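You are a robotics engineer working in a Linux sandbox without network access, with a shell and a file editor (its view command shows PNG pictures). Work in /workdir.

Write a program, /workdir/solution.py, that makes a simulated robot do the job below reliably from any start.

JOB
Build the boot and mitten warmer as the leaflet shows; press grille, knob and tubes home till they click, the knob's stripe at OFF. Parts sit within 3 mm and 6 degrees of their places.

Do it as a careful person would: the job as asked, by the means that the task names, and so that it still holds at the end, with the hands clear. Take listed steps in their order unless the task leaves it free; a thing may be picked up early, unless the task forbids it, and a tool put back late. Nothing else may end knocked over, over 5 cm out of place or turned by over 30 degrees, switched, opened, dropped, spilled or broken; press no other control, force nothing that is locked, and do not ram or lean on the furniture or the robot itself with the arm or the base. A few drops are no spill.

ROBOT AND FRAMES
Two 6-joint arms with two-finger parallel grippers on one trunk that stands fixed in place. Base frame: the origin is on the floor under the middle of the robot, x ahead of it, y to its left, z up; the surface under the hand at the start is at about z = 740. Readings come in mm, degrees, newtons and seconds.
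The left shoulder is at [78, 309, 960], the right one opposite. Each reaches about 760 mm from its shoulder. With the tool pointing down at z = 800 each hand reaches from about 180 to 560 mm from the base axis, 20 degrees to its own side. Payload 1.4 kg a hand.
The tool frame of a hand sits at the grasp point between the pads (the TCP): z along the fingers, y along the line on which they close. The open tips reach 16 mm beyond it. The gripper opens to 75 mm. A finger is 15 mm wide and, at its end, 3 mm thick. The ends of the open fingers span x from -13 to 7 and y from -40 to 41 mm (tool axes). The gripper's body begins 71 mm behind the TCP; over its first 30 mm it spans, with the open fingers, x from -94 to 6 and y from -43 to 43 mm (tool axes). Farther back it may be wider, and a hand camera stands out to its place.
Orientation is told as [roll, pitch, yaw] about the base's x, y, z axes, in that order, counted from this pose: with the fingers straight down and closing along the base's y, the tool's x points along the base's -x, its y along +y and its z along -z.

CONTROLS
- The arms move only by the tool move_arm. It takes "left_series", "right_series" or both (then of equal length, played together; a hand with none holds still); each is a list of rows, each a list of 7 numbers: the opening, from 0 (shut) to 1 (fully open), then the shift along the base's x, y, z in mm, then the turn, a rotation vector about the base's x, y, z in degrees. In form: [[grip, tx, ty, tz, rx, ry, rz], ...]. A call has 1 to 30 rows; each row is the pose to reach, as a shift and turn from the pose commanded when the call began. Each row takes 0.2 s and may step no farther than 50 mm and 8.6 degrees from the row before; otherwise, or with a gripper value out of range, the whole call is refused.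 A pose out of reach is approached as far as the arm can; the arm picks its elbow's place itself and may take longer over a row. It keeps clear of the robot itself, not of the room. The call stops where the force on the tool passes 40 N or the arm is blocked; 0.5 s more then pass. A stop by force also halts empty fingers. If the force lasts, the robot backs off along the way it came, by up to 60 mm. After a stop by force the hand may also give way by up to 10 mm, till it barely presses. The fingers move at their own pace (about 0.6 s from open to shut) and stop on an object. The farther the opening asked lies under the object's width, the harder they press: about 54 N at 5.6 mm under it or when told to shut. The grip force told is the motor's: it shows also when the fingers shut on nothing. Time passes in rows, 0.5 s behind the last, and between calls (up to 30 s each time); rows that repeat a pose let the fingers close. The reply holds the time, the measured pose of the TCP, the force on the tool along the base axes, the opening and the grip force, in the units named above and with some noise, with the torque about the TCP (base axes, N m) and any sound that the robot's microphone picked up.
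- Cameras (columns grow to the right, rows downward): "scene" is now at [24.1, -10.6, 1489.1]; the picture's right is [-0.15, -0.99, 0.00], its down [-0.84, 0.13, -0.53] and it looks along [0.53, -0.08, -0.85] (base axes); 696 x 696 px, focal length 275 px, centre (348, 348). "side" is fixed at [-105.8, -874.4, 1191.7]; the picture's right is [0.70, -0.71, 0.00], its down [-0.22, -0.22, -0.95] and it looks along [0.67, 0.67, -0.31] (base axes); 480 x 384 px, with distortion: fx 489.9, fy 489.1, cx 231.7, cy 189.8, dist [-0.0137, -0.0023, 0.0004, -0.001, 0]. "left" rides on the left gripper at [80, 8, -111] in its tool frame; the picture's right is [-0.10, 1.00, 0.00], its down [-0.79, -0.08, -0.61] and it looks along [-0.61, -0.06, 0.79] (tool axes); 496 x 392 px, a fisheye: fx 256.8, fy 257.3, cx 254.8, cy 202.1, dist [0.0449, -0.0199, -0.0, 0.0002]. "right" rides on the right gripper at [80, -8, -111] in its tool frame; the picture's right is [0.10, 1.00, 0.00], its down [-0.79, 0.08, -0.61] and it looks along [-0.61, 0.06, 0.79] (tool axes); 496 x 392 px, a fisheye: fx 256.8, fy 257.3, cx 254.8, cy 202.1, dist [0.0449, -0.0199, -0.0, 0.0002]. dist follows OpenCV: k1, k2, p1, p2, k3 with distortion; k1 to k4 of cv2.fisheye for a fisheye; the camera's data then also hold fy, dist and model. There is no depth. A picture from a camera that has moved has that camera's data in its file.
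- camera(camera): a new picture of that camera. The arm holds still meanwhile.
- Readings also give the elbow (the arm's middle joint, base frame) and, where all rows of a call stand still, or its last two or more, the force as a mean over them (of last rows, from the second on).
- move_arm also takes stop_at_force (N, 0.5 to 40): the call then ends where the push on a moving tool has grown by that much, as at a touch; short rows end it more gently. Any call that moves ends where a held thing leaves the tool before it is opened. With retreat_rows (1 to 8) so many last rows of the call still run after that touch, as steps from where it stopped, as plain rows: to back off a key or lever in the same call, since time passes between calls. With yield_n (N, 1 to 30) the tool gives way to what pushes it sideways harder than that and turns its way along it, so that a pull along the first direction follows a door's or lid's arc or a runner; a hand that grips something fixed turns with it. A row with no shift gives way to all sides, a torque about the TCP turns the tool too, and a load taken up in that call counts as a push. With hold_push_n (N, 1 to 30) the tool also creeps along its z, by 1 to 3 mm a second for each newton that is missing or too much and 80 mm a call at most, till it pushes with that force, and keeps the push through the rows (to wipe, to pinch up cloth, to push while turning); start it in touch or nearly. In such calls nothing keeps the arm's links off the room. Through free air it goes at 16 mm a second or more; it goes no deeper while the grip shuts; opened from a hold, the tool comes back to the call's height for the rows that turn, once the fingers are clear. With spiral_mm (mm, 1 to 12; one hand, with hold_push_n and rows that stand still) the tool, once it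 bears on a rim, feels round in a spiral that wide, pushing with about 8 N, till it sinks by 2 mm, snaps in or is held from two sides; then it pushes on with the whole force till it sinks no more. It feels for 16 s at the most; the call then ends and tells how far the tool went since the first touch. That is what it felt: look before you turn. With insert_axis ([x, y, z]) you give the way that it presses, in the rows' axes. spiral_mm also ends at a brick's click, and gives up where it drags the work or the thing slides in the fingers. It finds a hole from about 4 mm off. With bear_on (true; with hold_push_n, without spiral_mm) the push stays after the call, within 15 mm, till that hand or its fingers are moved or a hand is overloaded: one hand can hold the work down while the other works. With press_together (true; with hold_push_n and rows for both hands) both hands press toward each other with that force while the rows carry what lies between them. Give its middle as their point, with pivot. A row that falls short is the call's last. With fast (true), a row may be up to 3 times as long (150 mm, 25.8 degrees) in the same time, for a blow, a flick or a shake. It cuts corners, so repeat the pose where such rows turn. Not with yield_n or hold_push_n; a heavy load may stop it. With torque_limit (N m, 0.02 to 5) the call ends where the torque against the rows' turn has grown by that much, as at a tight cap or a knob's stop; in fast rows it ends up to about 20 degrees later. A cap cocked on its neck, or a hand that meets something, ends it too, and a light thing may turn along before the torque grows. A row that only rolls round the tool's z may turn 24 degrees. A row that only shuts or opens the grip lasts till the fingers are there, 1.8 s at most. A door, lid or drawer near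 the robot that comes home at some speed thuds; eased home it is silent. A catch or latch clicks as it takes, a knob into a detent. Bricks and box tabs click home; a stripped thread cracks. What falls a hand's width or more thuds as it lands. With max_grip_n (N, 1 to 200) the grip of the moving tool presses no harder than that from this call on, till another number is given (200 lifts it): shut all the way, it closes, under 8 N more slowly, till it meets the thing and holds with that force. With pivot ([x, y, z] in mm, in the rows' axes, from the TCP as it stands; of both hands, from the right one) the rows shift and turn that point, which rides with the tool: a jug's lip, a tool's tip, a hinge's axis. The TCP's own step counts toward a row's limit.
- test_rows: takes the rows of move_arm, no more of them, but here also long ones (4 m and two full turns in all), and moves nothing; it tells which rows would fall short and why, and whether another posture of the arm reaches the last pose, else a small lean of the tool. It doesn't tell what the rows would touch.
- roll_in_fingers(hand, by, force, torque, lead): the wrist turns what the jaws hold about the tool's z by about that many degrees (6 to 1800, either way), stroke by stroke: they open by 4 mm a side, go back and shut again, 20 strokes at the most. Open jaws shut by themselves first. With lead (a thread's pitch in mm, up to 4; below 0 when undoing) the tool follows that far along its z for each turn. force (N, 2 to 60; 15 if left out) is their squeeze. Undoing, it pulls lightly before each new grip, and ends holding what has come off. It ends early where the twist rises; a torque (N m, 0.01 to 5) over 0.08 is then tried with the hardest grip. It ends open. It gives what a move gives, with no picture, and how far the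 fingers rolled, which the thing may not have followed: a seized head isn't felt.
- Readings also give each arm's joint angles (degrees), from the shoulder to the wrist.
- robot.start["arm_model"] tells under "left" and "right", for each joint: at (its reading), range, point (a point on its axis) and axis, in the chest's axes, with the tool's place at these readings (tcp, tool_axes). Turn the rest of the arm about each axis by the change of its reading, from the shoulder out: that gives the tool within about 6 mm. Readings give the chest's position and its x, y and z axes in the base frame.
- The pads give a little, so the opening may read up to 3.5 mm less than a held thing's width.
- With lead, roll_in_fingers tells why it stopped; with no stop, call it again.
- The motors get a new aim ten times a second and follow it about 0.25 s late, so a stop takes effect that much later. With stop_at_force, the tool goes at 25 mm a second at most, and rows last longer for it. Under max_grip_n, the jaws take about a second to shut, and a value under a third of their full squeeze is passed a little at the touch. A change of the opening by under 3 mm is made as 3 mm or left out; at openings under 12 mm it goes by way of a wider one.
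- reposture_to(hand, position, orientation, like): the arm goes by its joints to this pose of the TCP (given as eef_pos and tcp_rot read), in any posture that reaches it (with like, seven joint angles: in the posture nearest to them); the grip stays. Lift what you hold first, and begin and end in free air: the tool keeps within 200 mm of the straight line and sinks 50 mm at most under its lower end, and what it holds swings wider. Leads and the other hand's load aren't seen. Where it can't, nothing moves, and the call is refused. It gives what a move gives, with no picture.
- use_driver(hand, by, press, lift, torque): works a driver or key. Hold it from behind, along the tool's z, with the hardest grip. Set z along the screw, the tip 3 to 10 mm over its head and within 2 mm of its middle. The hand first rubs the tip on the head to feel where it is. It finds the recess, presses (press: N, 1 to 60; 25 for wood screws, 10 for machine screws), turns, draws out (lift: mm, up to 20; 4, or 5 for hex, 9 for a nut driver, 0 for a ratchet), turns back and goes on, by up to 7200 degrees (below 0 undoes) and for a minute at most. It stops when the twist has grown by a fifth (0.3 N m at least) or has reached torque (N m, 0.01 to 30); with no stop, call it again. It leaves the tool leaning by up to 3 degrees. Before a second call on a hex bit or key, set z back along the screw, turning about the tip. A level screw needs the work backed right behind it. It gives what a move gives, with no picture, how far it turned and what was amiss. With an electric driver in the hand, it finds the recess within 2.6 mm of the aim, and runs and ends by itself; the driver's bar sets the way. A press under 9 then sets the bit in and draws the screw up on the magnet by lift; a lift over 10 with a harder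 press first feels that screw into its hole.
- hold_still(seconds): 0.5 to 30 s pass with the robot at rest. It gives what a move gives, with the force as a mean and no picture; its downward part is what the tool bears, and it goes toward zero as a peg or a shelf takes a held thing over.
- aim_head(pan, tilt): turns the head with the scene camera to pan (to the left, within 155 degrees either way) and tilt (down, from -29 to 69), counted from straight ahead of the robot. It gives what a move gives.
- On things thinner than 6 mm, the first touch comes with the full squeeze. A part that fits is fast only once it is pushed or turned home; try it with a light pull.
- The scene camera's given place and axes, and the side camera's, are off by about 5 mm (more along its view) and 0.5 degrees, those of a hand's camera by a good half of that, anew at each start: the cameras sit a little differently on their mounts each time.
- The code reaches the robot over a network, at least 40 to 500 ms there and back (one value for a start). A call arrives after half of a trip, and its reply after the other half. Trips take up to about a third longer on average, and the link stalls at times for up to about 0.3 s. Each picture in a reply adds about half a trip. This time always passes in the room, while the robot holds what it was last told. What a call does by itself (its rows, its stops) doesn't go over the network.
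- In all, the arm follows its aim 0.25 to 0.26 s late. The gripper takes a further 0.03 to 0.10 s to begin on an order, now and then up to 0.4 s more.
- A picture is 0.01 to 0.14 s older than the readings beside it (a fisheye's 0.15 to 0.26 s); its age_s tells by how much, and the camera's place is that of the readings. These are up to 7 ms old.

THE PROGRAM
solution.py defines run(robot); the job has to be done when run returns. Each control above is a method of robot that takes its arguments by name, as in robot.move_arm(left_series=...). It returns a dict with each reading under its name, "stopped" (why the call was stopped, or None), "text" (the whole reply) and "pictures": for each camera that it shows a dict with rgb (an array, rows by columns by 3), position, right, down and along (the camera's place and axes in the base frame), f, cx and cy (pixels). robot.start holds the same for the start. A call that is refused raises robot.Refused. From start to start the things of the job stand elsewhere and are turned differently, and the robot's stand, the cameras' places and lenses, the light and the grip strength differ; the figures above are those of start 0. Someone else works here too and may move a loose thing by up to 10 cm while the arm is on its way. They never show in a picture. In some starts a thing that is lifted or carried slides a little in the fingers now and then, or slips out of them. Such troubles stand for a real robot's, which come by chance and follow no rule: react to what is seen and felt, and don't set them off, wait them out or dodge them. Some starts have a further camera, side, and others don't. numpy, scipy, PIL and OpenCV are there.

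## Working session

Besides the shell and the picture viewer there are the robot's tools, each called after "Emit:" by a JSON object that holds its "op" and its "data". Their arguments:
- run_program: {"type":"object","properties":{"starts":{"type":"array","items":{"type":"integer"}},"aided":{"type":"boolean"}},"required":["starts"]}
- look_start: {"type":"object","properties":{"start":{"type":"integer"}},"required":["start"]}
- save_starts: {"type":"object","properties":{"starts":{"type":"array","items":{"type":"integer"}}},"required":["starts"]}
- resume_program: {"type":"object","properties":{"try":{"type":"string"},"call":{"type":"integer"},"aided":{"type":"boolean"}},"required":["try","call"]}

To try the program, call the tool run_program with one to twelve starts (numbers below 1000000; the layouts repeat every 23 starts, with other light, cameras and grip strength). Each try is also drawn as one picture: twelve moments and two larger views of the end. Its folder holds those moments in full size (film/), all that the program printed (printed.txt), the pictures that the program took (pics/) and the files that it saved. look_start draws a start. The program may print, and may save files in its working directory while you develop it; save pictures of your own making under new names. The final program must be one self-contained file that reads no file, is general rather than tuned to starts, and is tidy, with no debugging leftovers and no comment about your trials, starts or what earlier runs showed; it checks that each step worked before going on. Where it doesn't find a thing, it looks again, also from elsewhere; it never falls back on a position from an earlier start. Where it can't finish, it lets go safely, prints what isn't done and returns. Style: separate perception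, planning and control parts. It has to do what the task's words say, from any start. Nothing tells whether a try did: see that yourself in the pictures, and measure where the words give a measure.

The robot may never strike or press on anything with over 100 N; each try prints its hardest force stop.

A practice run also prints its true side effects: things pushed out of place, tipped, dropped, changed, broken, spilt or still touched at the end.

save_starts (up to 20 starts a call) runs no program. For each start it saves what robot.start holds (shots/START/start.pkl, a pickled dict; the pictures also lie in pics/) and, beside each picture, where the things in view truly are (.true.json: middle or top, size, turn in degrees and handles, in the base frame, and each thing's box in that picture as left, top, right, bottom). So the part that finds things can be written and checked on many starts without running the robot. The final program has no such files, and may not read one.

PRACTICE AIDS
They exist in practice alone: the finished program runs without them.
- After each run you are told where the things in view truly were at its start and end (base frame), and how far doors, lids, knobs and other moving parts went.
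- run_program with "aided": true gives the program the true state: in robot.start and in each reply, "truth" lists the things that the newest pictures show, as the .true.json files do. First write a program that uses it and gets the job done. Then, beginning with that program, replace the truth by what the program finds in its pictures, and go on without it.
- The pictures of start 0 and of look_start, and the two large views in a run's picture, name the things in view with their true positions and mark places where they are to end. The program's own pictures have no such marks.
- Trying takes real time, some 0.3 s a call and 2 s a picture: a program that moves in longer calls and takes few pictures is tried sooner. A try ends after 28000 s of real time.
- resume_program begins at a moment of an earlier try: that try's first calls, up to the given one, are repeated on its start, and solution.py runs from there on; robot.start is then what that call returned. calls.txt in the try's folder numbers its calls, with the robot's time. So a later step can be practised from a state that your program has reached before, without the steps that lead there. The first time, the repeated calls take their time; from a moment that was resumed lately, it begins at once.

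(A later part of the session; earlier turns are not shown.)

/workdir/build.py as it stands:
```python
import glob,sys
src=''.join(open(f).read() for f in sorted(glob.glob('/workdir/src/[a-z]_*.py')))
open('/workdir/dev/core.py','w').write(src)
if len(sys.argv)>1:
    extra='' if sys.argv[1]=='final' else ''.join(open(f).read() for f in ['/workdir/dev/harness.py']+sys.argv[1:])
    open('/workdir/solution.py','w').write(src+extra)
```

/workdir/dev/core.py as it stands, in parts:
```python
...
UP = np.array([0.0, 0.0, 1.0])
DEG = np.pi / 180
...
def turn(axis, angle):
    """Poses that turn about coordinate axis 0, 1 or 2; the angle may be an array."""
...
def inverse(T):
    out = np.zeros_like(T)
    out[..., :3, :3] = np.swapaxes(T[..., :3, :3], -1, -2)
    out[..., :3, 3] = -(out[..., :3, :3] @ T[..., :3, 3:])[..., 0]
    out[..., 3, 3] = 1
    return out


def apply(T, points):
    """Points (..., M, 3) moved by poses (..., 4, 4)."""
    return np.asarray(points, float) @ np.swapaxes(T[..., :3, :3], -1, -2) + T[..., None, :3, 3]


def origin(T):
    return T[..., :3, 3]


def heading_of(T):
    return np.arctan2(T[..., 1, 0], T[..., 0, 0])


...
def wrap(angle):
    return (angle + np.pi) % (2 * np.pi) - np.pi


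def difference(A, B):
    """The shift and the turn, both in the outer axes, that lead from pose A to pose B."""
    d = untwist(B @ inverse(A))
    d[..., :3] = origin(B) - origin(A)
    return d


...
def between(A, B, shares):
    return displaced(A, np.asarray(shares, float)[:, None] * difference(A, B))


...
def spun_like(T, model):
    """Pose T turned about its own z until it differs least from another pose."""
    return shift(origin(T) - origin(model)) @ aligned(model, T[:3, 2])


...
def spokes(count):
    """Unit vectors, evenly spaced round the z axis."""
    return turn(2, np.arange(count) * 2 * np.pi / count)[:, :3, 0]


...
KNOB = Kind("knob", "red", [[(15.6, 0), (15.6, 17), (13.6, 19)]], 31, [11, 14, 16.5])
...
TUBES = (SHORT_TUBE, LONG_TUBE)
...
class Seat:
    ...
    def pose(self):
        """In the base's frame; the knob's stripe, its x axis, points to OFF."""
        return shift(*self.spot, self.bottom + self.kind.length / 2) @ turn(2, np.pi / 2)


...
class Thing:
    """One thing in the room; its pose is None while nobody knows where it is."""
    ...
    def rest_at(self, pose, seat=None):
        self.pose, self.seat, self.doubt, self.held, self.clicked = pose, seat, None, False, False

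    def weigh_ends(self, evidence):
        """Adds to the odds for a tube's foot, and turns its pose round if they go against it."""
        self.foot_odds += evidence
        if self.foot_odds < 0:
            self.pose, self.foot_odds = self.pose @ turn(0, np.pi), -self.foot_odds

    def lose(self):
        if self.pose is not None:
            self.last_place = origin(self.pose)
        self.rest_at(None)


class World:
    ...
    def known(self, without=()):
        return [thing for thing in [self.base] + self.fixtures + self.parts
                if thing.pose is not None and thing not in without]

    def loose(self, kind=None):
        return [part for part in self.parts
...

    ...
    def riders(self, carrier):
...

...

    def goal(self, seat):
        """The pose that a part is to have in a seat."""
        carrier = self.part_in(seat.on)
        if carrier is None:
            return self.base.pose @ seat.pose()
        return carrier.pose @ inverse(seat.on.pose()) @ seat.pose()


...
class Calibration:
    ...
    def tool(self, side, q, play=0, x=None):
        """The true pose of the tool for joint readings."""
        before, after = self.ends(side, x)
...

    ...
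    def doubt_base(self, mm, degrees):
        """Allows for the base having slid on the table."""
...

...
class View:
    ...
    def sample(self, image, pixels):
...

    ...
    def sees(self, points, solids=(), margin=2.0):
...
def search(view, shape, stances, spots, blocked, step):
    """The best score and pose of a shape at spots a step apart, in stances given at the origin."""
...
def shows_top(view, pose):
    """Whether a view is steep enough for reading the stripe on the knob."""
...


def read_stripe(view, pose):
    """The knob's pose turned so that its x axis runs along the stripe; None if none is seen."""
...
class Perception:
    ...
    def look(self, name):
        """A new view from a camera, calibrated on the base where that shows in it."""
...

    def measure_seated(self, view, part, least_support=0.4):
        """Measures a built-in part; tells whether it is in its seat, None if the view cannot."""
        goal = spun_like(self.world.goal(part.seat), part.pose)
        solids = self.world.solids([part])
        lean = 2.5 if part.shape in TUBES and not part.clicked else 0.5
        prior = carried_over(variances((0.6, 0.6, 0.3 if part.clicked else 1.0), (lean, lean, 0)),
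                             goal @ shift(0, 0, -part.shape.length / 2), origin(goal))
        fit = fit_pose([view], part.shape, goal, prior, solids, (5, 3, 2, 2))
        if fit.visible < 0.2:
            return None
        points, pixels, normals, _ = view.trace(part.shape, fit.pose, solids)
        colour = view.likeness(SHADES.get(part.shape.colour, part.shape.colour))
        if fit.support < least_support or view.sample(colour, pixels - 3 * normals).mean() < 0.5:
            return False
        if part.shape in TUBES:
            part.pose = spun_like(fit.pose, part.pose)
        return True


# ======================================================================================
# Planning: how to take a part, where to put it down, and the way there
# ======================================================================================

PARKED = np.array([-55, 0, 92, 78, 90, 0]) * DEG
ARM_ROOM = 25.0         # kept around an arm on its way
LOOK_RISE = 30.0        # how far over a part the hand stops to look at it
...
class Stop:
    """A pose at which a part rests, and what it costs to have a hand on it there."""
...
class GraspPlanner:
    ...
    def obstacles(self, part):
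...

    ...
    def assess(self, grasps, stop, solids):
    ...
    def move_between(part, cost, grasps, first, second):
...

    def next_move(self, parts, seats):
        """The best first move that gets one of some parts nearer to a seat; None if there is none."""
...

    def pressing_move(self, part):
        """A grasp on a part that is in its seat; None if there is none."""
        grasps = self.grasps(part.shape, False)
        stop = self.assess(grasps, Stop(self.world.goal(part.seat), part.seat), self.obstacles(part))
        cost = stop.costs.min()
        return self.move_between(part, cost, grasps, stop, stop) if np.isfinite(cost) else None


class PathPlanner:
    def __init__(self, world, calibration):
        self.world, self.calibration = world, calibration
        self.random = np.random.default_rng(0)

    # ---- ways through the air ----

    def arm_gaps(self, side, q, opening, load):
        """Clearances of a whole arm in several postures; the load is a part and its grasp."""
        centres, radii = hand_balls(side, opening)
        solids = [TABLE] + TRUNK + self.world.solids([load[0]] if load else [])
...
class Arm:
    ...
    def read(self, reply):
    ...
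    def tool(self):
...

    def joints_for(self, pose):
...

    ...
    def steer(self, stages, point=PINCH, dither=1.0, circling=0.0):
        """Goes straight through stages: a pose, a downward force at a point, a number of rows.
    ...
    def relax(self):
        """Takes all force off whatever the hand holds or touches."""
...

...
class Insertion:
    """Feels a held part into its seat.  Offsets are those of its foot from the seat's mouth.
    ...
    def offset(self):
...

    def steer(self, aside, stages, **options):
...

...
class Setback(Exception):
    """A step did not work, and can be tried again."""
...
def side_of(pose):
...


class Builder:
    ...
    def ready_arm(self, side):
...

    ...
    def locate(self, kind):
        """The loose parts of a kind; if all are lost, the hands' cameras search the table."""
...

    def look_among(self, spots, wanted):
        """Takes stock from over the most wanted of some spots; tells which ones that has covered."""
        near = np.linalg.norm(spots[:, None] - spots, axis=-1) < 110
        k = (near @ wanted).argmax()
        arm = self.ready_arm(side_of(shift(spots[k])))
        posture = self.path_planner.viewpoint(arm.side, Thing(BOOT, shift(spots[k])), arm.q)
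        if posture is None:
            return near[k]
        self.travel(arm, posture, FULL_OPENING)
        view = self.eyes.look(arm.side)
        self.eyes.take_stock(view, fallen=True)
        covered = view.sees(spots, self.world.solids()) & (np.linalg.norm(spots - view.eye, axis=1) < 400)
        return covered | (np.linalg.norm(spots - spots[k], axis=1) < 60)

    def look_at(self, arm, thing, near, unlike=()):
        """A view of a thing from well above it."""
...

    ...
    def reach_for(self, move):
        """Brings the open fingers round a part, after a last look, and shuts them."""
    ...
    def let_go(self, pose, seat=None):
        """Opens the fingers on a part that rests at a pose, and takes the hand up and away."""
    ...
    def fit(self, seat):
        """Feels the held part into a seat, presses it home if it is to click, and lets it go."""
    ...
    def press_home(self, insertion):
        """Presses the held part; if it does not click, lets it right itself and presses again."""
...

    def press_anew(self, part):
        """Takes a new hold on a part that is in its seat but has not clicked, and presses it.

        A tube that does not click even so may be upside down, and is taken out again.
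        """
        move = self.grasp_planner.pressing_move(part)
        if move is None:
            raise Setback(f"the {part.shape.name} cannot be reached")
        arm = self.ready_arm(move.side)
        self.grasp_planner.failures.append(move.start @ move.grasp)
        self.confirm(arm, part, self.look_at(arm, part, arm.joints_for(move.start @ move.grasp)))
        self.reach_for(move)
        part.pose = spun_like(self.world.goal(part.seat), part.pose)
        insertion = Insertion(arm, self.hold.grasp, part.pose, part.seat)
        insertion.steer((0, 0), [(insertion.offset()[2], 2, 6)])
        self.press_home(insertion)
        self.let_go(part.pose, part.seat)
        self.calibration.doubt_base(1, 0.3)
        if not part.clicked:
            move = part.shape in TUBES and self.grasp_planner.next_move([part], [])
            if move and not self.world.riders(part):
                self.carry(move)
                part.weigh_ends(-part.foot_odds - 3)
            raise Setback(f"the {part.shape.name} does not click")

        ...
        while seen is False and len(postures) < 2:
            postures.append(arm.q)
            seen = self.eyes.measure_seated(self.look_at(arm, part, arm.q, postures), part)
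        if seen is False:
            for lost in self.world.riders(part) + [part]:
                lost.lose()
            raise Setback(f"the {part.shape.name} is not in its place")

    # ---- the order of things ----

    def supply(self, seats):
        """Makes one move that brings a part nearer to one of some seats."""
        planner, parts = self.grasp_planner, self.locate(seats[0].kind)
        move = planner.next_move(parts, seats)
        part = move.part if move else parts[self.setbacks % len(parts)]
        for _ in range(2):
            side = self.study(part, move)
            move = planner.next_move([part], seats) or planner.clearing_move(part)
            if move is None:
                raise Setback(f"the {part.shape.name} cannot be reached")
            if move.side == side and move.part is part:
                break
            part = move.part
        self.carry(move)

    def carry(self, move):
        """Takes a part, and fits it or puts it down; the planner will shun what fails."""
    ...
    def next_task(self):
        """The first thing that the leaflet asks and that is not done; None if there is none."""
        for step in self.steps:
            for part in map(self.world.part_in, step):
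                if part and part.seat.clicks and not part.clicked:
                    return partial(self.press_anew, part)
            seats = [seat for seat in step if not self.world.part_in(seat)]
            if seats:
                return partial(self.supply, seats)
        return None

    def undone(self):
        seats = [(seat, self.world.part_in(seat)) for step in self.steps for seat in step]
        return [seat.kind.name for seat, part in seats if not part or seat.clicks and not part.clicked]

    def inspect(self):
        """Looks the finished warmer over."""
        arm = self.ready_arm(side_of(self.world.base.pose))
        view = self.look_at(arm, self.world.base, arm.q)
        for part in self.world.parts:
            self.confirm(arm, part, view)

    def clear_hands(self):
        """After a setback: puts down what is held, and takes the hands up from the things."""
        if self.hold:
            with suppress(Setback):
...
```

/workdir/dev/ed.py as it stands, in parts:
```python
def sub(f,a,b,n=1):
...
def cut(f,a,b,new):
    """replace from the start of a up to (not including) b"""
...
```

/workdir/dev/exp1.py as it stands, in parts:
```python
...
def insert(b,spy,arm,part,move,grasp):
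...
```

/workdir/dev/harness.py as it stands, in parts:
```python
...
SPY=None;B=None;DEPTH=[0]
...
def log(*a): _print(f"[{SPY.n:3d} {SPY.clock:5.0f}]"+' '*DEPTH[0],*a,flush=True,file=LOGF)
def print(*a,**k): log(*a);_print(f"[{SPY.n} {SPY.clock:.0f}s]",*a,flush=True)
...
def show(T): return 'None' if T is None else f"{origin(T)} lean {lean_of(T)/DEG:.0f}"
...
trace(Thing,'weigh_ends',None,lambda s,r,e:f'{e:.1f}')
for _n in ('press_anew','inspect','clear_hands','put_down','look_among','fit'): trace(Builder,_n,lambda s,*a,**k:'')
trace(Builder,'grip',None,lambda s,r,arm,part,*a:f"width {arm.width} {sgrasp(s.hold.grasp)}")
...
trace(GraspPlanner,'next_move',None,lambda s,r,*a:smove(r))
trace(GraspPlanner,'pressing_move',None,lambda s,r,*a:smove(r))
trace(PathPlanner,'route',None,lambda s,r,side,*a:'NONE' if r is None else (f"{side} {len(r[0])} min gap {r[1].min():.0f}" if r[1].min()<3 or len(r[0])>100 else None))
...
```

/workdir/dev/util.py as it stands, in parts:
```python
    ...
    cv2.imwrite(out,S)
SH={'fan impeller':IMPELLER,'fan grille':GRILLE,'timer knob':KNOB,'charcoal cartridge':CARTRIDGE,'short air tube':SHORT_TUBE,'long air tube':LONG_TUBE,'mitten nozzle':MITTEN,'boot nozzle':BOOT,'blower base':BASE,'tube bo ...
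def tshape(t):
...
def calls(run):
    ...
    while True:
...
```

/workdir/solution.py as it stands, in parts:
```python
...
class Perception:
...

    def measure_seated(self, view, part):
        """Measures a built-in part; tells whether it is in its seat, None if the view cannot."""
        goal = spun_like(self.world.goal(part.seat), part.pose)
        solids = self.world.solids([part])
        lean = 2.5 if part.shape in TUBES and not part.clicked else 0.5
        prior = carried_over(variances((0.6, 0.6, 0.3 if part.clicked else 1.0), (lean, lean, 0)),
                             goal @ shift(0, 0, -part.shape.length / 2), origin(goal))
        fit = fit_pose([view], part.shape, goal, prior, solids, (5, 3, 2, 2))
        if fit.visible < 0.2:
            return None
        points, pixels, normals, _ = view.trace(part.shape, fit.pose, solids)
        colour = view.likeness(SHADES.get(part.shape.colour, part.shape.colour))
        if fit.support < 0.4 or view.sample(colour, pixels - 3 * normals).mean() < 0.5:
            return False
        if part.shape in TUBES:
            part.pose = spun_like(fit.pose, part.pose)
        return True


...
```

```bash
cd /workdir && python - <<'EOF'
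import sys; sys.path.insert(0,'/workdir/dev')
from ed import *
sub('f','''    def measure_seated(self, view, part, least_support=0.4):''','''    def measure_seated(self, view, part):''')
sub('f','''        if fit.support < least_support or view.sample(colour''','''        if fit.support < 0.4 or view.sample(colour''')
sub('i','''    def look_among(self, spots, wanted):''','''    def has_dropped_into(self, seats):
        """Looks whether a part that was lost over one of some seats has fallen into it."""
        for part, seat in itertools.product(self.world.loose(seats[0].kind), seats):
            goal = self.world.goal(seat)
            if part.pose is None and part.last_place is not None and np.linalg.norm(
                    (part.last_place - origin(goal))[:2]) < 30:
                arm = self.ready_arm(side_of(goal))
                view = self.look_at(arm, Thing(part.shape, goal), arm.q)
                part.rest_at(goal, seat)
                if self.eyes.measure_seated(view, part):
                    return True
                part.lose()
        return False

    def look_among(self, spots, wanted):''')
sub('i','''        planner, parts = self.grasp_planner, self.locate(seats[0].kind)
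''','''        if self.has_dropped_into(seats):
            return
        planner, parts = self.grasp_planner, self.locate(seats[0].kind)
''')
EOF
ls runs/020_start1/state*; sed -n 80,90p runs/020_start1/calls.txt | cut -c1-150
cat > dev/k1.py <<'EOF'
RESUME='/workdir/runs/020_start1/state86.pkl'
def build(self):
    knob=[p for p in self.world.parts if p.shape is KNOB][0]
    move=self.grasp_planner.pressing_move(knob);arm=self.arms[move.side]
    def tr():
        v=self.eyes.look(arm.side);print([(t['name'],t['centre'],t['yaw']) for t in SPY.seen if t['name'] in('timer knob','blower base')]);return v
    tr()
    self.reach_for(move)
    for a in (6,12,20):
        T=knob.pose@turn(2,a*DEG)@self.hold.grasp
        arm.steer([(T,0,5),(T,0,4)]);print(a,difference(T,arm.tool())/np.repeat([1,DEG],3));tr()
    arm.relax();self.let_go(knob.pose,knob.seat);tr()
Builder.build=build
Builder.finish=lambda s:None
EOF
python build.py dev/k1.py
```

```text
runs/020_start1/state105.pkl
runs/020_start1/state125.pkl
runs/020_start1/state145.pkl
runs/020_start1/state166.pkl
runs/020_start1/state185.pkl
runs/020_start1/state206.pkl
runs/020_start1/state226.pkl
runs/020_start1/state246.pkl
runs/020_start1/state267.pkl
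runs/020_start1/state289.pkl
runs/020_start1/state3.pkl
runs/020_start1/state322.pkl
runs/020_start1/state341.pkl
runs/020_start1/state35.pkl
runs/020_start1/state361.pkl
runs/020_start1/state55.pkl
runs/020_start1/state86.pkl
80 198.3 s move_arm
81 201.2 s move_arm
82 204.6 s move_arm
83 206.9 s move_arm
84 208.2 s move_arm
85 210.0 s move_arm
86 210.4 s camera
87 214.8 s move_arm
88 215.2 s camera
89 217.7 s move_arm
90 219.8 s move_arm
```

Emit:
{"op": "resume_program", "data": {"try": "020_start1", "call": 86, "aided": true}}

```text
start 1: the program ran to its end; ended at 241 s after 17 calls; force stops 0; side effects: none; picture: runs/021_start1/film.png
truly, at the start (base frame, mm): blower base middle [430.0, 30.0, 773.0], turned -93.0 degrees; fan impeller middle [344.0, 259.0, 753.0], turned -88.0 degrees; charcoal cartridge middle [283.0, 68.0, 760.0], turned 166.0 degrees; charcoal cartridge middle [373.0, -385.0, 760.0], turned 162.0 degrees; boot nozzle middle [262.0, -109.0, 774.0], turned 38.0 degrees; mitten nozzle middle [333.0, -251.0, 779.0], turned -37.0 degrees; mitten nozzle middle [627.0, -382.0, 779.0], turned 115.0 degrees; boot nozzle middle [259.0, -15.0, 774.0], turned 123.0 degrees; long air tube middle [398.0, 431.0, 756.0], turned -26.0 degrees; short air tube middle [539.0, 298.0, 756.0], turned 174.0 degrees; short air tube middle [563.0, 238.0, 756.0], turned 127.0 degrees; long air tube middle [591.0, 359.0, 756.0], turned 35.0 degrees; fan grille middle [328.0, 378.0, 750.0], turned 100.0 degrees; timer knob middle [276.0, -346.0, 749.0], turned -165.0 degrees; nozzle rack middle [450.0, -270.0, 749.0], turned -90.0 degrees; tube board middle [495.0, 368.0, 753.0], turned -97.0 degrees
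truly, at the end (base frame, mm): blower base middle [430.0, 30.0, 773.0], turned -93.0 degrees; fan impeller middle [400.0, 126.0, 788.0], turned 128.0 degrees; charcoal cartridge middle [283.0, 68.0, 760.0], turned 166.0 degrees; charcoal cartridge middle [373.0, -385.0, 760.0], turned 162.0 degrees; boot nozzle middle [262.0, -109.0, 774.0], turned 38.0 degrees; mitten nozzle middle [333.0, -251.0, 779.0], turned -37.0 degrees; mitten nozzle middle [627.0, -382.0, 779.0], turned 115.0 degrees; boot nozzle middle [259.0, -15.0, 774.0], turned 123.0 degrees; long air tube middle [399.0, 430.0, 756.0], turned -25.0 degrees; short air tube middle [539.0, 298.0, 756.0], turned 174.0 degrees; short air tube middle [563.0, 238.0, 756.0], turned 127.0 degrees; long air tube middle [591.0, 359.0, 756.0], turned 35.0 degrees; fan grille middle [400.0, 126.0, 799.0], turned -7.0 degrees; timer knob middle [391.0, -74.0, 805.0], turned -74.0 degrees; nozzle rack middle [450.0, -270.0, 749.0], turned -90.0 degrees; leaflet middle [744.0, -63.0, 873.0], turned -75.0 degrees
[87 210s] [('blower base', [430.0, 30.0, 773.0], -93.0), ('timer knob', [391.0, -74.0, 805.0], -94.0)]
[94 228s] 6 [ 0.8 -0.2 -0.4 -0.1  0.1 -0.5]
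[95 228s] [('blower base', [430.0, 30.0, 773.0], -93.0), ('timer knob', [391.0, -74.0, 805.0], -89.0)]
[96 231s] 12 [ 0.2 -0.4 -0.8 -0.1  0.2 -0.6]
[97 231s] [('blower base', [430.0, 30.0, 773.0], -93.0), ('timer knob', [391.0, -74.0, 805.0], -82.0)]
[98 235s] 20 [-0.2  0.  -0.6 -0.1  0.2 -0.7]
[99 235s] [('blower base', [430.0, 30.0, 773.0], -93.0), ('timer knob', [391.0, -74.0, 805.0], -74.0)]
[103 240s] [('blower base', [430.0, 30.0, 773.0], -93.0), ('timer knob', [391.0, -74.0, 805.0], -74.0)]
[103 240s] UNDONE ['cartridge', 'cartridge', 'short tube', 'short tube', 'mitten nozzle', 'mitten nozzle', 'long tube', 'long tube', 'boot nozzle', 'boot nozzle'] real 38s cpu 1s pics 6
```

```bash
cd /workdir && cat > /tmp/e3.py <<'EOF'
import sys; sys.path.insert(0,'/workdir/dev')
from ed import *
sub('c','''    def goal(self, seat):''','''    def is_home(self, part):
        """Whether a part in its seat has clicked if it should, and points to OFF if it should."""
        turned = wrap(heading_of(part.pose) - heading_of(self.goal(part.seat)))
        return ((part.clicked or not part.seat.clicks)
                and (part.shape is not KNOB or abs(turned) < 3.5 * DEG))

    def goal(self, seat):''')
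sub('f','''        if part.shape in TUBES:
            part.pose = spun_like(fit.pose, part.pose)
        return True
''','''        if part.shape in TUBES:
            part.pose = spun_like(fit.pose, part.pose)
        if part.shape is KNOB:
            top = apply(goal, 11 * spokes(16) + KNOB.length / 2 * UP)
            in_view = shows_top(view, goal) and view.sees(top, solids).all()
            turned = read_stripe(view, fit.pose) if in_view else None
            if turned is None:
                return None
            part.pose = spun_like(goal, turned)
        return True
''')
cut('g','''    def pressing_move(self, part):''','''

class PathPlanner''','''    def righting_move(self, part):
        """A grasp on a part in its seat, with which to press or turn it; None if there is none."""
        grasps, goal = self.grasps(part.shape, False), self.world.goal(part.seat)
        first, second = (self.assess(grasps, Stop(pose, part.seat), self.obstacles(part))
                         for pose in (spun_like(goal, part.pose), goal))
        cost = (first.costs + second.costs).min()
        return self.move_between(part, cost, grasps, first, second) if np.isfinite(cost) else None
''')
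cut('i','''    def press_anew(self, part):''','''    # ---- the order of things''','''    def put_right(self, part):
        """Takes a new hold on a part that is in its seat but not home, to turn and press it.

        A tube that does not click even so may be upside down, and is taken out again.
        """
        move = self.grasp_planner.righting_move(part)
        if move is None:
            raise Setback(f"the {part.shape.name} cannot be reached")
        arm = self.ready_arm(move.side)
        self.confirm(arm, part, self.look_at(arm, part, arm.joints_for(move.start @ move.grasp)))
        if self.world.is_home(part):
            return
        self.grasp_planner.failures.append(move.start @ move.grasp)
        self.reach_for(move)
        part.pose = spun_like(self.world.goal(part.seat), part.pose)
        if part.shape is KNOB:
            self.turn_to_off()
        if not part.clicked:
            insertion = Insertion(arm, self.hold.grasp, part.pose, part.seat)
            insertion.steer((0, 0), [(insertion.offset()[2], 2, 6)])
            self.press_home(insertion)
        self.let_go(part.pose, part.seat)
        self.calibration.doubt_base(1, 0.3)
        self.confirm(arm, part)
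        if part.shape in TUBES and not part.clicked and not self.world.riders(part):
            move = self.grasp_planner.next_move([part], [])
            if move:
                self.carry(move)
                part.weigh_ends(-part.foot_odds - 3)
        if not (part.seat and self.world.is_home(part)):
            raise Setback(f"the {part.shape.name} does not go home")

    def turn_to_off(self):
        arm, knob = self.hold.arm, self.hold.part
        goal, grasp = self.world.goal(knob.seat), inverse(knob.pose) @ arm.tool()
        count = int(abs(difference(knob.pose, goal)[5]) / (3 * DEG)) + 2
        poses = between(knob.pose, goal, np.linspace(0, 1, count))
        arm.steer([(pose @ grasp, 0, 1) for pose in poses] + [(goal @ grasp, 0, 4)])
        knob.pose = goal

    def confirm(self, arm, part, view=None):
        """Makes sure that a part is in its seat, looking from elsewhere if it seems not to be.

        The knob is also looked at anew if its stripe does not show.
        """
        postures = []
        seen = self.eyes.measure_seated(view or self.eyes.look(arm.side), part)
        while (seen is False or not seen and part.shape is KNOB) and len(postures) < 2:
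            postures.append(arm.q)
            seen = self.eyes.measure_seated(self.look_at(arm, part, arm.q, postures), part)
        if seen is False:
            for lost in self.world.riders(part) + [part]:
                lost.lose()
            raise Setback(f"the {part.shape.name} is not in its place")

''')
sub('i','''                if part and part.seat.clicks and not part.clicked:
                    return partial(self.press_anew, part)
''','''                if part and not self.world.is_home(part):
                    return partial(self.put_right, part)
''')
sub('i','''if not part or seat.clicks and not part.clicked]''','''if not (part and self.world.is_home(part))]''')
sub('i','''            self.confirm(arm, part, view)

''','''            self.confirm(arm, part, view)
        if self.undone():
            raise Setback("the knob is not at OFF")

''')
sub('dev/harness.py',"'press_anew'","'put_right'")
sub('dev/harness.py',"'pressing_move'","'righting_move'")
sub('dev/harness.py',"'look_among','fit')","'look_among','fit','turn_to_off')")
EOF
python /tmp/e3.py; cat > dev/k2.py <<'EOF'
RESUME='/workdir/runs/020_start1/state86.pkl'
_build=Builder.build
def build(self):
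    knob=[p for p in self.world.parts if p.shape is KNOB][0]
    move=self.grasp_planner.righting_move(knob);arm=self.arms[move.side]
    self.reach_for(move)
    T=knob.pose@turn(2,25*DEG)@self.hold.grasp
    arm.steer([(T,0,8),(T,0,4)])
    arm.relax();self.let_go(knob.pose,knob.seat);self.confirm(arm,knob)
    _build(self)
Builder.build=build
STOP_AFTER=lambda b:'knob' not in b.undone()
EOF
python build.py dev/k2.py
```

```text
(no output)
```

Emit:
{"op": "resume_program", "data": {"try": "020_start1", "call": 86, "aided": true}}

```text
start 1: the program ran to its end; ended at 258 s after 23 calls; force stops 0; side effects: none; picture: runs/022_start1/film.png
truly, at the start (base frame, mm): blower base middle [430.0, 30.0, 773.0], turned -93.0 degrees; fan impeller middle [344.0, 259.0, 753.0], turned -88.0 degrees; charcoal cartridge middle [283.0, 68.0, 760.0], turned 166.0 degrees; charcoal cartridge middle [373.0, -385.0, 760.0], turned 162.0 degrees; boot nozzle middle [262.0, -109.0, 774.0], turned 38.0 degrees; mitten nozzle middle [333.0, -251.0, 779.0], turned -37.0 degrees; mitten nozzle middle [627.0, -382.0, 779.0], turned 115.0 degrees; boot nozzle middle [259.0, -15.0, 774.0], turned 123.0 degrees; long air tube middle [398.0, 431.0, 756.0], turned -26.0 degrees; short air tube middle [539.0, 298.0, 756.0], turned 174.0 degrees; short air tube middle [563.0, 238.0, 756.0], turned 127.0 degrees; long air tube middle [591.0, 359.0, 756.0], turned 35.0 degrees; fan grille middle [328.0, 378.0, 750.0], turned 100.0 degrees; timer knob middle [276.0, -346.0, 749.0], turned -165.0 degrees; nozzle rack middle [450.0, -270.0, 749.0], turned -90.0 degrees; tube board middle [495.0, 368.0, 753.0], turned -97.0 degrees
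truly, at the end (base frame, mm): blower base middle [430.0, 30.0, 773.0], turned -93.0 degrees; charcoal cartridge middle [283.0, 68.0, 760.0], turned 166.0 degrees; charcoal cartridge middle [373.0, -385.0, 760.0], turned 162.0 degrees; boot nozzle middle [262.0, -109.0, 774.0], turned 38.0 degrees; mitten nozzle middle [333.0, -251.0, 779.0], turned -37.0 degrees; mitten nozzle middle [627.0, -382.0, 779.0], turned 115.0 degrees; boot nozzle middle [259.0, -15.0, 774.0], turned 123.0 degrees; long air tube middle [399.0, 430.0, 756.0], turned -25.0 degrees; short air tube middle [539.0, 298.0, 756.0], turned 174.0 degrees; short air tube middle [563.0, 238.0, 756.0], turned 127.0 degrees; long air tube middle [591.0, 359.0, 756.0], turned 35.0 degrees; fan grille middle [400.0, 126.0, 799.0], turned -7.0 degrees; timer knob middle [391.0, -74.0, 805.0], turned -90.0 degrees; tube board middle [495.0, 368.0, 753.0], turned -97.0 degrees; nozzle rack middle [450.0, -270.0, 749.0], turned -90.0 degrees
[109 258s] UNDONE ['cartridge', 'cartridge', 'short tube', 'short tube', 'mitten nozzle', 'mitten nozzle', 'long tube', 'long tube', 'boot nozzle', 'boot nozzle'] real 48s cpu 2s pics 5
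```

```bash
cd /workdir && cat runs/022_start1/log.txt | cut -c1-200
```

```text
[ 86   210] righting_move: knob right cost 3.5 sure True from [397. -77. 806.] lean 0 roll 0 to (105.0, -34.0) lean 0 hold 7 open 43 
[ 89   216] look: right base True sup 1.00 vis 0.63 moved 0.9mm 0.2d surprise 1.6 
[ 89   216] measure_seated: knob True sup 0.93 vis 1.00 moved 0.5mm 0.1d lean 0.0 ERR [-0.4  0.9  0.5] tilt est 0 true 0 yaw err -0.4 
[ 91   222] grip: width 30.4 at [-0.1  0.  16. ] ax -0.0 -0.0 
[ 95   231] let_go:  
[ 96   231] look: right base True sup 0.97 vis 0.77 moved 0.5mm 0.3d surprise 1.5 
[ 96   231] measure_seated: knob True sup 0.97 vis 1.00 moved 0.5mm 0.2d lean 0.0 ERR [-0.4  0.9  0.5] tilt est 0 true 0 yaw err -0.4 
[ 96   231] put_right 
[ 96   231]  righting_move: knob right cost 3.5 sure True from [397. -77. 806.] lean 0 roll -0 to (105.0, -34.0) lean 0 hold 7 open 43 
[ 98   233]  look: right base True sup 0.99 vis 0.71 moved 0.2mm 0.2d surprise 1.0 
[ 98   233]  measure_seated: knob True sup 0.99 vis 1.00 moved 0.2mm 0.4d lean 0.0 ERR [-0.4  0.9  0.5] tilt est 0 true 0 yaw err -0.5 
[101   238]  look: right base True sup 1.00 vis 0.64 moved 0.8mm 0.2d surprise 1.5 
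[101   238]  measure_seated: knob True sup 0.96 vis 1.00 moved 0.5mm 0.1d lean 0.0 ERR [-0.4  0.9  0.5] tilt est 0 true 0 yaw err -0.2 
[103   244]  grip: width 30.7 at [ 0.2 -0.  15.5] ax -0.1 -0.0 
[103   244]  turn_to_off 
[106   251]  let_go:  
[107   251]  look: right base True sup 1.00 vis 0.56 moved 0.7mm 0.1d surprise 1.1 
[107   251]  measure_seated: knob True sup 0.91 vis 1.00 moved 0.4mm 0.1d lean 0.0 ERR [-0.4  0.9  0.5] tilt est 0 true 0 yaw err -0.6 
[107   251] clear_hands 
[109   258] UNDONE ['cartridge', 'cartridge', 'short tube', 'short tube', 'mitten nozzle', 'mitten nozzle', 'long tube', 'long tube', 'boot nozzle', 'boot nozzle'] real 48s cpu 2s pics 5
```

```bash
cd /workdir && python - <<'EOF'
import sys; sys.path.insert(0,'/workdir/dev')
from ed import *
sub('c','abs(turned) < 3.5 * DEG','abs(turned) < 3 * DEG')
EOF
python build.py dev/full.py
cat > dev/chk.py <<'EOF'
"""short digest of runs: setbacks, sounds, odd fits, number of seeks, final truth check"""
import sys,re,glob
for pat in sys.argv[1:]:
  for d in sorted(glob.glob(f'/workdir/runs/{pat}*')):
    L=open(d+'/log.txt').read().splitlines();print('==',d.split('/')[-1],L[-1][:150])
    print('   seeks',sum('seek: True' in l for l in L),'failed',sum('seek: False' in l for l in L),'circles',sum(bool(re.search(r'circ [0-9]\.',l)) for l in L),'relays',sum(l.strip().endswith('put_down') for l in L),'blocked',sum('was blocked' in l for l in L))
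    for l in L:
        m=re.search(r'base True sup ([0-9.]+).*surprise ([0-9.]+)',l)
        odd=m and (float(m[1])<.7 or float(m[2])>6)
        g=re.search(r'min gap (-?\d+)',l)
        e=re.search(r'measure\w*:.*(True|sup).*ERR \[([^\]]*)\]',l)
        big=e and 'False' not in l and max(abs(float(x)) for x in e[2].split())>(4 if 'held' in l or 'seated' in l else 9)
        if odd or big or (g and int(g[1])<0) or any(k in l for k in('Setback','pop','thud','REFUSED','seek: False','press: False','Traceback','NONE','put_right','turn_to','force')) or ('TEXT' in l and 'snap' not in l): print('  ',l[:190])
EOF
```

```text
(no output)
```

Emit:
{"op": "run_program", "data": {"starts": [62,58,44,55], "aided": true}}

```text
start 62: the program ran to its end; ended at 39 s after 16 calls; force stops 0; side effects: none; picture: runs/023_start62/film.png
truly, at the start (base frame, mm): blower base middle [565.0, -71.0, 773.0], turned 1.0 degrees; fan impeller middle [377.0, 75.0, 753.0], turned 103.0 degrees; charcoal cartridge middle [366.0, -75.0, 760.0], turned -96.0 degrees; charcoal cartridge middle [358.0, -352.0, 760.0], turned 130.0 degrees; boot nozzle middle [435.0, -432.0, 774.0], turned -151.0 degrees; mitten nozzle middle [569.0, -188.0, 779.0], turned -61.0 degrees; mitten nozzle middle [501.0, -212.0, 779.0], turned 30.0 degrees; boot nozzle middle [430.0, -257.0, 774.0], turned -119.0 degrees; long air tube middle [771.0, 236.0, 756.0], turned -58.0 degrees; short air tube middle [548.0, 219.0, 763.0], turned 147.0 degrees; short air tube middle [698.0, 57.0, 756.0], turned 147.0 degrees; long air tube middle [544.0, 269.0, 762.0], turned -104.0 degrees; fan grille middle [443.0, 365.0, 750.0], turned 98.0 degrees; timer knob middle [721.0, -369.0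, 749.0], turned 64.0 degrees; nozzle rack middle [550.0, -370.0, 749.0], turned -90.0 degrees; tube board middle [630.0, 254.0, 753.0], turned -111.0 degrees
truly, at the end (base frame, mm): blower base middle [565.0, -71.0, 773.0], turned 1.0 degrees; fan impeller middle [377.0, 75.0, 753.0], turned 103.0 degrees; charcoal cartridge middle [366.0, -75.0, 760.0], turned -96.0 degrees; charcoal cartridge middle [358.0, -352.0, 760.0], turned 130.0 degrees; boot nozzle middle [435.0, -432.0, 774.0], turned -151.0 degrees; mitten nozzle middle [569.0, -188.0, 779.0], turned -61.0 degrees; mitten nozzle middle [501.0, -212.0, 779.0], turned 30.0 degrees; boot nozzle middle [430.0, -257.0, 774.0], turned -119.0 degrees; long air tube middle [771.0, 236.0, 756.0], turned -58.0 degrees; short air tube middle [548.0, 219.0, 763.0], turned 147.0 degrees; short air tube middle [698.0, 57.0, 756.0], turned 147.0 degrees; long air tube middle [544.0, 269.0, 762.0], turned -104.0 degrees; fan grille middle [443.0, 365.0, 750.0], turned 98.0 degrees; timer knob middle [721.0, -369.0, 749.0], turned 64.0 degrees
[15 35s] Traceback (most recent call last):
  File "solution.py", line 2915, in run
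    try: B.build()
         ~~~~~~~^^
  File "solution.py", line 2747, in build
    task()
    ~~~~^^
  File "solution.py", line 2851, in w
    try: r=inner(self,*a,**k)
           ~~~~~^^^^^^^^^^^^^
  File "solution.py", line 2667, in supply
    side = self.study(part, move)
  File "solution.py", line 2415, in study
    if self.eyes.study(view, part):
       ~~~~~~~~~~~~~~~^^^^^^^^^^^^
  File "solution.py", line 1551, in study
    self.take_stock(view)
    ~~~~~~~~~~~~~~~^^^^^^
  File "solution.py", line 1501, in take_stock
    and self.is_there(view, thing) is False}
        ~~~~~~~~~~~~~^^^^^^^^^^^^^
  File "solution.py", line 1447, in is_there
    blocked = self.claimed(view, thing, on_base)
  File "solution.py", line 1433, in claimed
    others = [(other.shape, other.pose) for other in self.world.known([thing] + [base] * on_base)
                                                                                ~~~~~~~^~~~~~~~~
TypeError: can't multiply sequence by non-int of type 'numpy.bool'

[16 39s] UNDONE ['impeller', 'grille', 'knob', 'cartridge', 'cartridge', 'short tube', 'short tube', 'mitten nozzle', 'mitten nozzle', 'long tube', 'long tube', 'boot nozzle', 'boot nozzle'] real 50s cpu 8s pics 7

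start 58: the program ran to its end; ended at 46 s after 20 calls; force stops 0; side effects: none; picture: runs/023_start58/film.png
truly, at the start (base frame, mm): blower base middle [574.0, -66.0, 773.0], turned -47.0 degrees; fan impeller middle [453.0, 174.0, 753.0], turned -171.0 degrees; charcoal cartridge middle [365.0, 35.0, 760.0], turned -74.0 degrees; charcoal cartridge middle [353.0, -459.0, 760.0], turned -45.0 degrees; boot nozzle middle [357.0, -347.0, 774.0], turned 122.0 degrees; mitten nozzle middle [596.0, -570.0, 779.0], turned 8.0 degrees; mitten nozzle middle [430.0, -309.0, 779.0], turned -44.0 degrees; boot nozzle middle [437.0, -398.0, 774.0], turned 63.0 degrees; long air tube middle [658.0, 535.0, 756.0], turned 66.0 degrees; short air tube middle [693.0, 219.0, 756.0], turned 157.0 degrees; short air tube middle [520.0, 218.0, 756.0], turned 2.0 degrees; long air tube middle [685.0, 306.0, 762.0], turned -111.0 degrees; fan grille middle [426.0, 262.0, 750.0], turned 108.0 degrees; timer knob middle [361.0, -554.0, 749.0], turned -68.0 degrees; nozzle rack middle [550.0, -370.0, 749.0], turned -90.0 degrees; tube board middle [592.0, 270.0, 753.0], turned -101.0 degrees
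truly, at the end (base frame, mm): blower base middle [574.0, -66.0, 773.0], turned -47.0 degrees; fan impeller middle [453.0, 174.0, 753.0], turned -171.0 degrees; charcoal cartridge middle [365.0, 35.0, 760.0], turned -74.0 degrees; charcoal cartridge middle [353.0, -459.0, 760.0], turned -45.0 degrees; boot nozzle middle [357.0, -347.0, 774.0], turned 122.0 degrees; mitten nozzle middle [596.0, -570.0, 779.0], turned 8.0 degrees; mitten nozzle middle [430.0, -309.0, 779.0], turned -44.0 degrees; boot nozzle middle [437.0, -398.0, 774.0], turned 63.0 degrees; long air tube middle [658.0, 535.0, 756.0], turned 66.0 degrees; short air tube middle [693.0, 219.0, 756.0], turned 157.0 degrees; short air tube middle [520.0, 218.0, 756.0], turned 2.0 degrees; long air tube middle [685.0, 306.0, 762.0], turned -111.0 degrees; fan grille middle [426.0, 262.0, 750.0], turned 108.0 degrees; timer knob middle [361.0, -554.0, 749.0], turned -68.0 degrees
[19 41s] Traceback (most recent call last):
  File "solution.py", line 2915, in run
    try: B.build()
         ~~~~~~~^^
  File "solution.py", line 2747, in build
    task()
    ~~~~^^
  File "solution.py", line 2851, in w
    try: r=inner(self,*a,**k)
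           ~~~~~^^^^^^^^^^^^^
  File "solution.py", line 2667, in supply
    side = self.study(part, move)
  File "solution.py", line 2415, in study
    if self.eyes.study(view, part):
       ~~~~~~~~~~~~~~~^^^^^^^^^^^^
  File "solution.py", line 1551, in study
    self.take_stock(view)
    ~~~~~~~~~~~~~~~^^^^^^
  File "solution.py", line 1501, in take_stock
    and self.is_there(view, thing) is False}
        ~~~~~~~~~~~~~^^^^^^^^^^^^^
  File "solution.py", line 1447, in is_there
    blocked = self.claimed(view, thing, on_base)
  File "solution.py", line 1433, in claimed
    others = [(other.shape, other.pose) for other in self.world.known([thing] + [base] * on_base)
                                                                                ~~~~~~~^~~~~~~~~
TypeError: can't multiply sequence by non-int of type 'numpy.bool'

[20 46s] UNDONE ['impeller', 'grille', 'knob', 'cartridge', 'cartridge', 'short tube', 'short tube', 'mitten nozzle', 'mitten nozzle', 'long tube', 'long tube', 'boot nozzle', 'boot nozzle'] real 53s cpu 8s pics 9

start 44: the program ran to its end; ended at 38 s after 16 calls; force stops 0; side effects: none; picture: runs/023_start44/film.png
truly, at the start (base frame, mm): blower base middle [468.0, 27.0, 773.0], turned -89.0 degrees; fan impeller middle [366.0, 244.0, 753.0], turned 126.0 degrees; charcoal cartridge middle [408.0, -286.0, 760.0], turned 120.0 degrees; charcoal cartridge middle [368.0, -209.0, 760.0], turned 153.0 degrees; boot nozzle middle [510.0, -431.0, 774.0], turned 22.0 degrees; mitten nozzle middle [458.0, -214.0, 779.0], turned 103.0 degrees; mitten nozzle middle [632.0, -355.0, 779.0], turned 157.0 degrees; boot nozzle middle [411.0, -456.0, 774.0], turned -68.0 degrees; long air tube middle [386.0, 456.0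, 756.0], turned -180.0 degrees; short air tube middle [498.0, 267.0, 762.0], turned 48.0 degrees; short air tube middle [627.0, 210.0, 762.0], turned -132.0 degrees; long air tube middle [709.0, 362.0, 756.0], turned -17.0 degrees; fan grille middle [366.0, 358.0, 750.0], turned 93.0 degrees; timer knob middle [578.0, -476.0, 749.0], turned 158.0 degrees; tube board middle [569.0, 341.0, 753.0], turned -93.0 degrees; nozzle rack middle [550.0, -270.0, 749.0], turned -90.0 degrees
truly, at the end (base frame, mm): blower base middle [468.0, 27.0, 773.0], turned -89.0 degrees; fan impeller middle [366.0, 244.0, 753.0], turned 126.0 degrees; charcoal cartridge middle [408.0, -286.0, 760.0], turned 120.0 degrees; charcoal cartridge middle [368.0, -209.0, 760.0], turned 153.0 degrees; boot nozzle middle [510.0, -431.0, 774.0], turned 22.0 degrees; mitten nozzle middle [458.0, -214.0, 779.0], turned 103.0 degrees; mitten nozzle middle [632.0, -355.0, 779.0], turned 157.0 degrees; boot nozzle middle [411.0, -456.0, 774.0], turned -68.0 degrees; long air tube middle [386.0, 456.0, 756.0], turned -180.0 degrees; short air tube middle [498.0, 267.0, 762.0], turned 48.0 degrees; short air tube middle [627.0, 210.0, 762.0], turned -132.0 degrees; long air tube middle [709.0, 362.0, 756.0], turned -17.0 degrees; fan grille middle [366.0, 358.0, 750.0], turned 93.0 degrees; timer knob middle [578.0, -476.0, 749.0], turned 158.0 degrees
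[15 35s] Traceback (most recent call last):
  File "solution.py", line 2915, in run
    try: B.build()
         ~~~~~~~^^
  File "solution.py", line 2747, in build
    task()
    ~~~~^^
  File "solution.py", line 2851, in w
    try: r=inner(self,*a,**k)
           ~~~~~^^^^^^^^^^^^^
  File "solution.py", line 2667, in supply
    side = self.study(part, move)
  File "solution.py", line 2415, in study
    if self.eyes.study(view, part):
       ~~~~~~~~~~~~~~~^^^^^^^^^^^^
  File "solution.py", line 1551, in study
    self.take_stock(view)
    ~~~~~~~~~~~~~~~^^^^^^
  File "solution.py", line 1501, in take_stock
    and self.is_there(view, thing) is False}
        ~~~~~~~~~~~~~^^^^^^^^^^^^^
  File "solution.py", line 1447, in is_there
    blocked = self.claimed(view, thing, on_base)
  File "solution.py", line 1433, in claimed
    others = [(other.shape, other.pose) for other in self.world.known([thing] + [base] * on_base)
                                                                                ~~~~~~~^~~~~~~~~
TypeError: can't multiply sequence by non-int of type 'numpy.bool'

[16 38s] UNDONE ['impeller', 'grille', 'knob', 'cartridge', 'cartridge', 'short tube', 'short tube', 'mitten nozzle', 'mitten nozzle', 'long tube', 'long tube', 'boot nozzle', 'boot nozzle'] real 46s cpu 9s pics 7

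start 55: the program ran to its end; ended at 46 s after 18 calls; force stops 0; side effects: none; picture: runs/023_start55/film.png
truly, at the start (base frame, mm): blower base middle [547.0, -76.0, 773.0], turned -93.0 degrees; fan impeller middle [408.0, -107.0, 753.0], turned -18.0 degrees; charcoal cartridge middle [722.0, -227.0, 760.0], turned -108.0 degrees; charcoal cartridge middle [450.0, -487.0, 760.0], turned -6.0 degrees; boot nozzle middle [474.0, -382.0, 774.0], turned -150.0 degrees; mitten nozzle middle [453.0, -291.0, 779.0], turned 48.0 degrees; mitten nozzle middle [386.0, -396.0, 779.0], turned -75.0 degrees; boot nozzle middle [794.0, -370.0, 774.0], turned 26.0 degrees; long air tube middle [495.0, 311.0, 756.0], turned 23.0 degrees; short air tube middle [538.0, 194.0, 763.0], turned -74.0 degrees; short air tube middle [512.0, 133.0, 756.0], turned 54.0 degrees; long air tube middle [617.0, 302.0, 768.0], turned 63.0 degrees; fan grille middle [411.0, 195.0, 750.0], turned -44.0 degrees; timer knob middle [460.0, -540.0, 749.0], turned 45.0 degrees; nozzle rack middle [600.0, -370.0, 749.0], turned -90.0 degrees; tube board middle [600.0, 246.0, 753.0], turned -94.0 degrees
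truly, at the end (base frame, mm): blower base middle [547.0, -76.0, 773.0], turned -93.0 degrees; fan impeller middle [408.0, -107.0, 753.0], turned -18.0 degrees; charcoal cartridge middle [722.0, -227.0, 760.0], turned -108.0 degrees; charcoal cartridge middle [450.0, -487.0, 760.0], turned -6.0 degrees; boot nozzle middle [474.0, -382.0, 774.0], turned -150.0 degrees; mitten nozzle middle [453.0, -291.0, 779.0], turned 48.0 degrees; mitten nozzle middle [386.0, -396.0, 779.0], turned -75.0 degrees; boot nozzle middle [794.0, -370.0, 774.0], turned 26.0 degrees; long air tube middle [495.0, 311.0, 756.0], turned 23.0 degrees; short air tube middle [538.0, 194.0, 763.0], turned -74.0 degrees; short air tube middle [512.0, 133.0, 756.0], turned 54.0 degrees; long air tube middle [617.0, 302.0, 768.0], turned 63.0 degrees; fan grille middle [411.0, 195.0, 750.0], turned -44.0 degrees; timer knob middle [460.0, -540.0, 749.0], turned 45.0 degrees
[17 40s] Traceback (most recent call last):
  File "solution.py", line 2915, in run
    try: B.build()
         ~~~~~~~^^
  File "solution.py", line 2747, in build
    task()
    ~~~~^^
  File "solution.py", line 2851, in w
    try: r=inner(self,*a,**k)
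           ~~~~~^^^^^^^^^^^^^
  File "solution.py", line 2667, in supply
    side = self.study(part, move)
  File "solution.py", line 2415, in study
    if self.eyes.study(view, part):
       ~~~~~~~~~~~~~~~^^^^^^^^^^^^
  File "solution.py", line 1551, in study
    self.take_stock(view)
    ~~~~~~~~~~~~~~~^^^^^^
  File "solution.py", line 1501, in take_stock
    and self.is_there(view, thing) is False}
        ~~~~~~~~~~~~~^^^^^^^^^^^^^
  File "solution.py", line 1447, in is_there
    blocked = self.claimed(view, thing, on_base)
  File "solution.py", line 1433, in claimed
    others = [(other.shape, other.pose) for other in self.world.known([thing] + [base] * on_base)
                                                                                ~~~~~~~^~~~~~~~~
TypeError: can't multiply sequence by non-int of type 'numpy.bool'

[18 46s] UNDONE ['impeller', 'grille', 'knob', 'cartridge', 'cartridge', 'short tube', 'short tube', 'mitten nozzle', 'mitten nozzle', 'long tube', 'long tube', 'boot nozzle', 'boot nozzle'] real 51s cpu 8s pics 8
```

```bash
cd /workdir && python dev/chk.py 023
```

```text
== 023_start44 [ 16    38] UNDONE ['impeller', 'grille', 'knob', 'cartridge', 'cartridge', 'short tube', 'short tube', 'mitten nozzle', 'mitten nozzle', 'long tube',
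   seeks 0 failed 0 circles 0 relays 0 blocked 0
   [ 15    35] Traceback (most recent call last):
== 023_start55 [ 18    46] UNDONE ['impeller', 'grille', 'knob', 'cartridge', 'cartridge', 'short tube', 'short tube', 'mitten nozzle', 'mitten nozzle', 'long tube',
   seeks 0 failed 0 circles 0 relays 0 blocked 0
   [ 17    40] Traceback (most recent call last):
== 023_start58 [ 20    46] UNDONE ['impeller', 'grille', 'knob', 'cartridge', 'cartridge', 'short tube', 'short tube', 'mitten nozzle', 'mitten nozzle', 'long tube',
   seeks 0 failed 0 circles 0 relays 0 blocked 0
   [ 19    41] Traceback (most recent call last):
== 023_start62 [ 16    39] UNDONE ['impeller', 'grille', 'knob', 'cartridge', 'cartridge', 'short tube', 'short tube', 'mitten nozzle', 'mitten nozzle', 'long tube',
   seeks 0 failed 0 circles 0 relays 0 blocked 0
   [ 15    35] Traceback (most recent call last):
```

```bash
cd /workdir && python - <<'EOF'
import sys; sys.path.insert(0,'/workdir/dev')
from ed import *
sub('f','''        others = [(other.shape, other.pose) for other in self.world.known([thing] + [base] * on_base)
''','''        others = [(other.shape, other.pose)
                  for other in self.world.known([thing, base] if on_base else [thing])
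''')
EOF
python build.py dev/full.py; cat > dev/smoke.py <<'EOF'
"""feeds a recorded run's replies to the present code for as long as the calls agree in kind"""
from util import *
import traceback
class End(BaseException): pass
class R:
    class Refused(Exception): pass
    def __init__(s,C): s.C=C;s.start=C[0][2];s.n=0
    def __getattr__(s,name):
        def call(**kw):
            s.n+=1
            if s.n>=len(s.C) or s.n>int(sys.argv[2]) or s.C[s.n][0]!=name or set(kw)!=set(s.C[s.n][1]): raise End
            return s.C[s.n][2]
        return call
r=R(calls(sys.argv[1]));b=Builder(r)
try: b.build()
except End: pass
print('agreed up to call',r.n,'undone',len(b.undone()))
EOF
cd dev && timeout 500 python smoke.py 020_start1 130
```

```text
agreed up to call 131 undone 8
```

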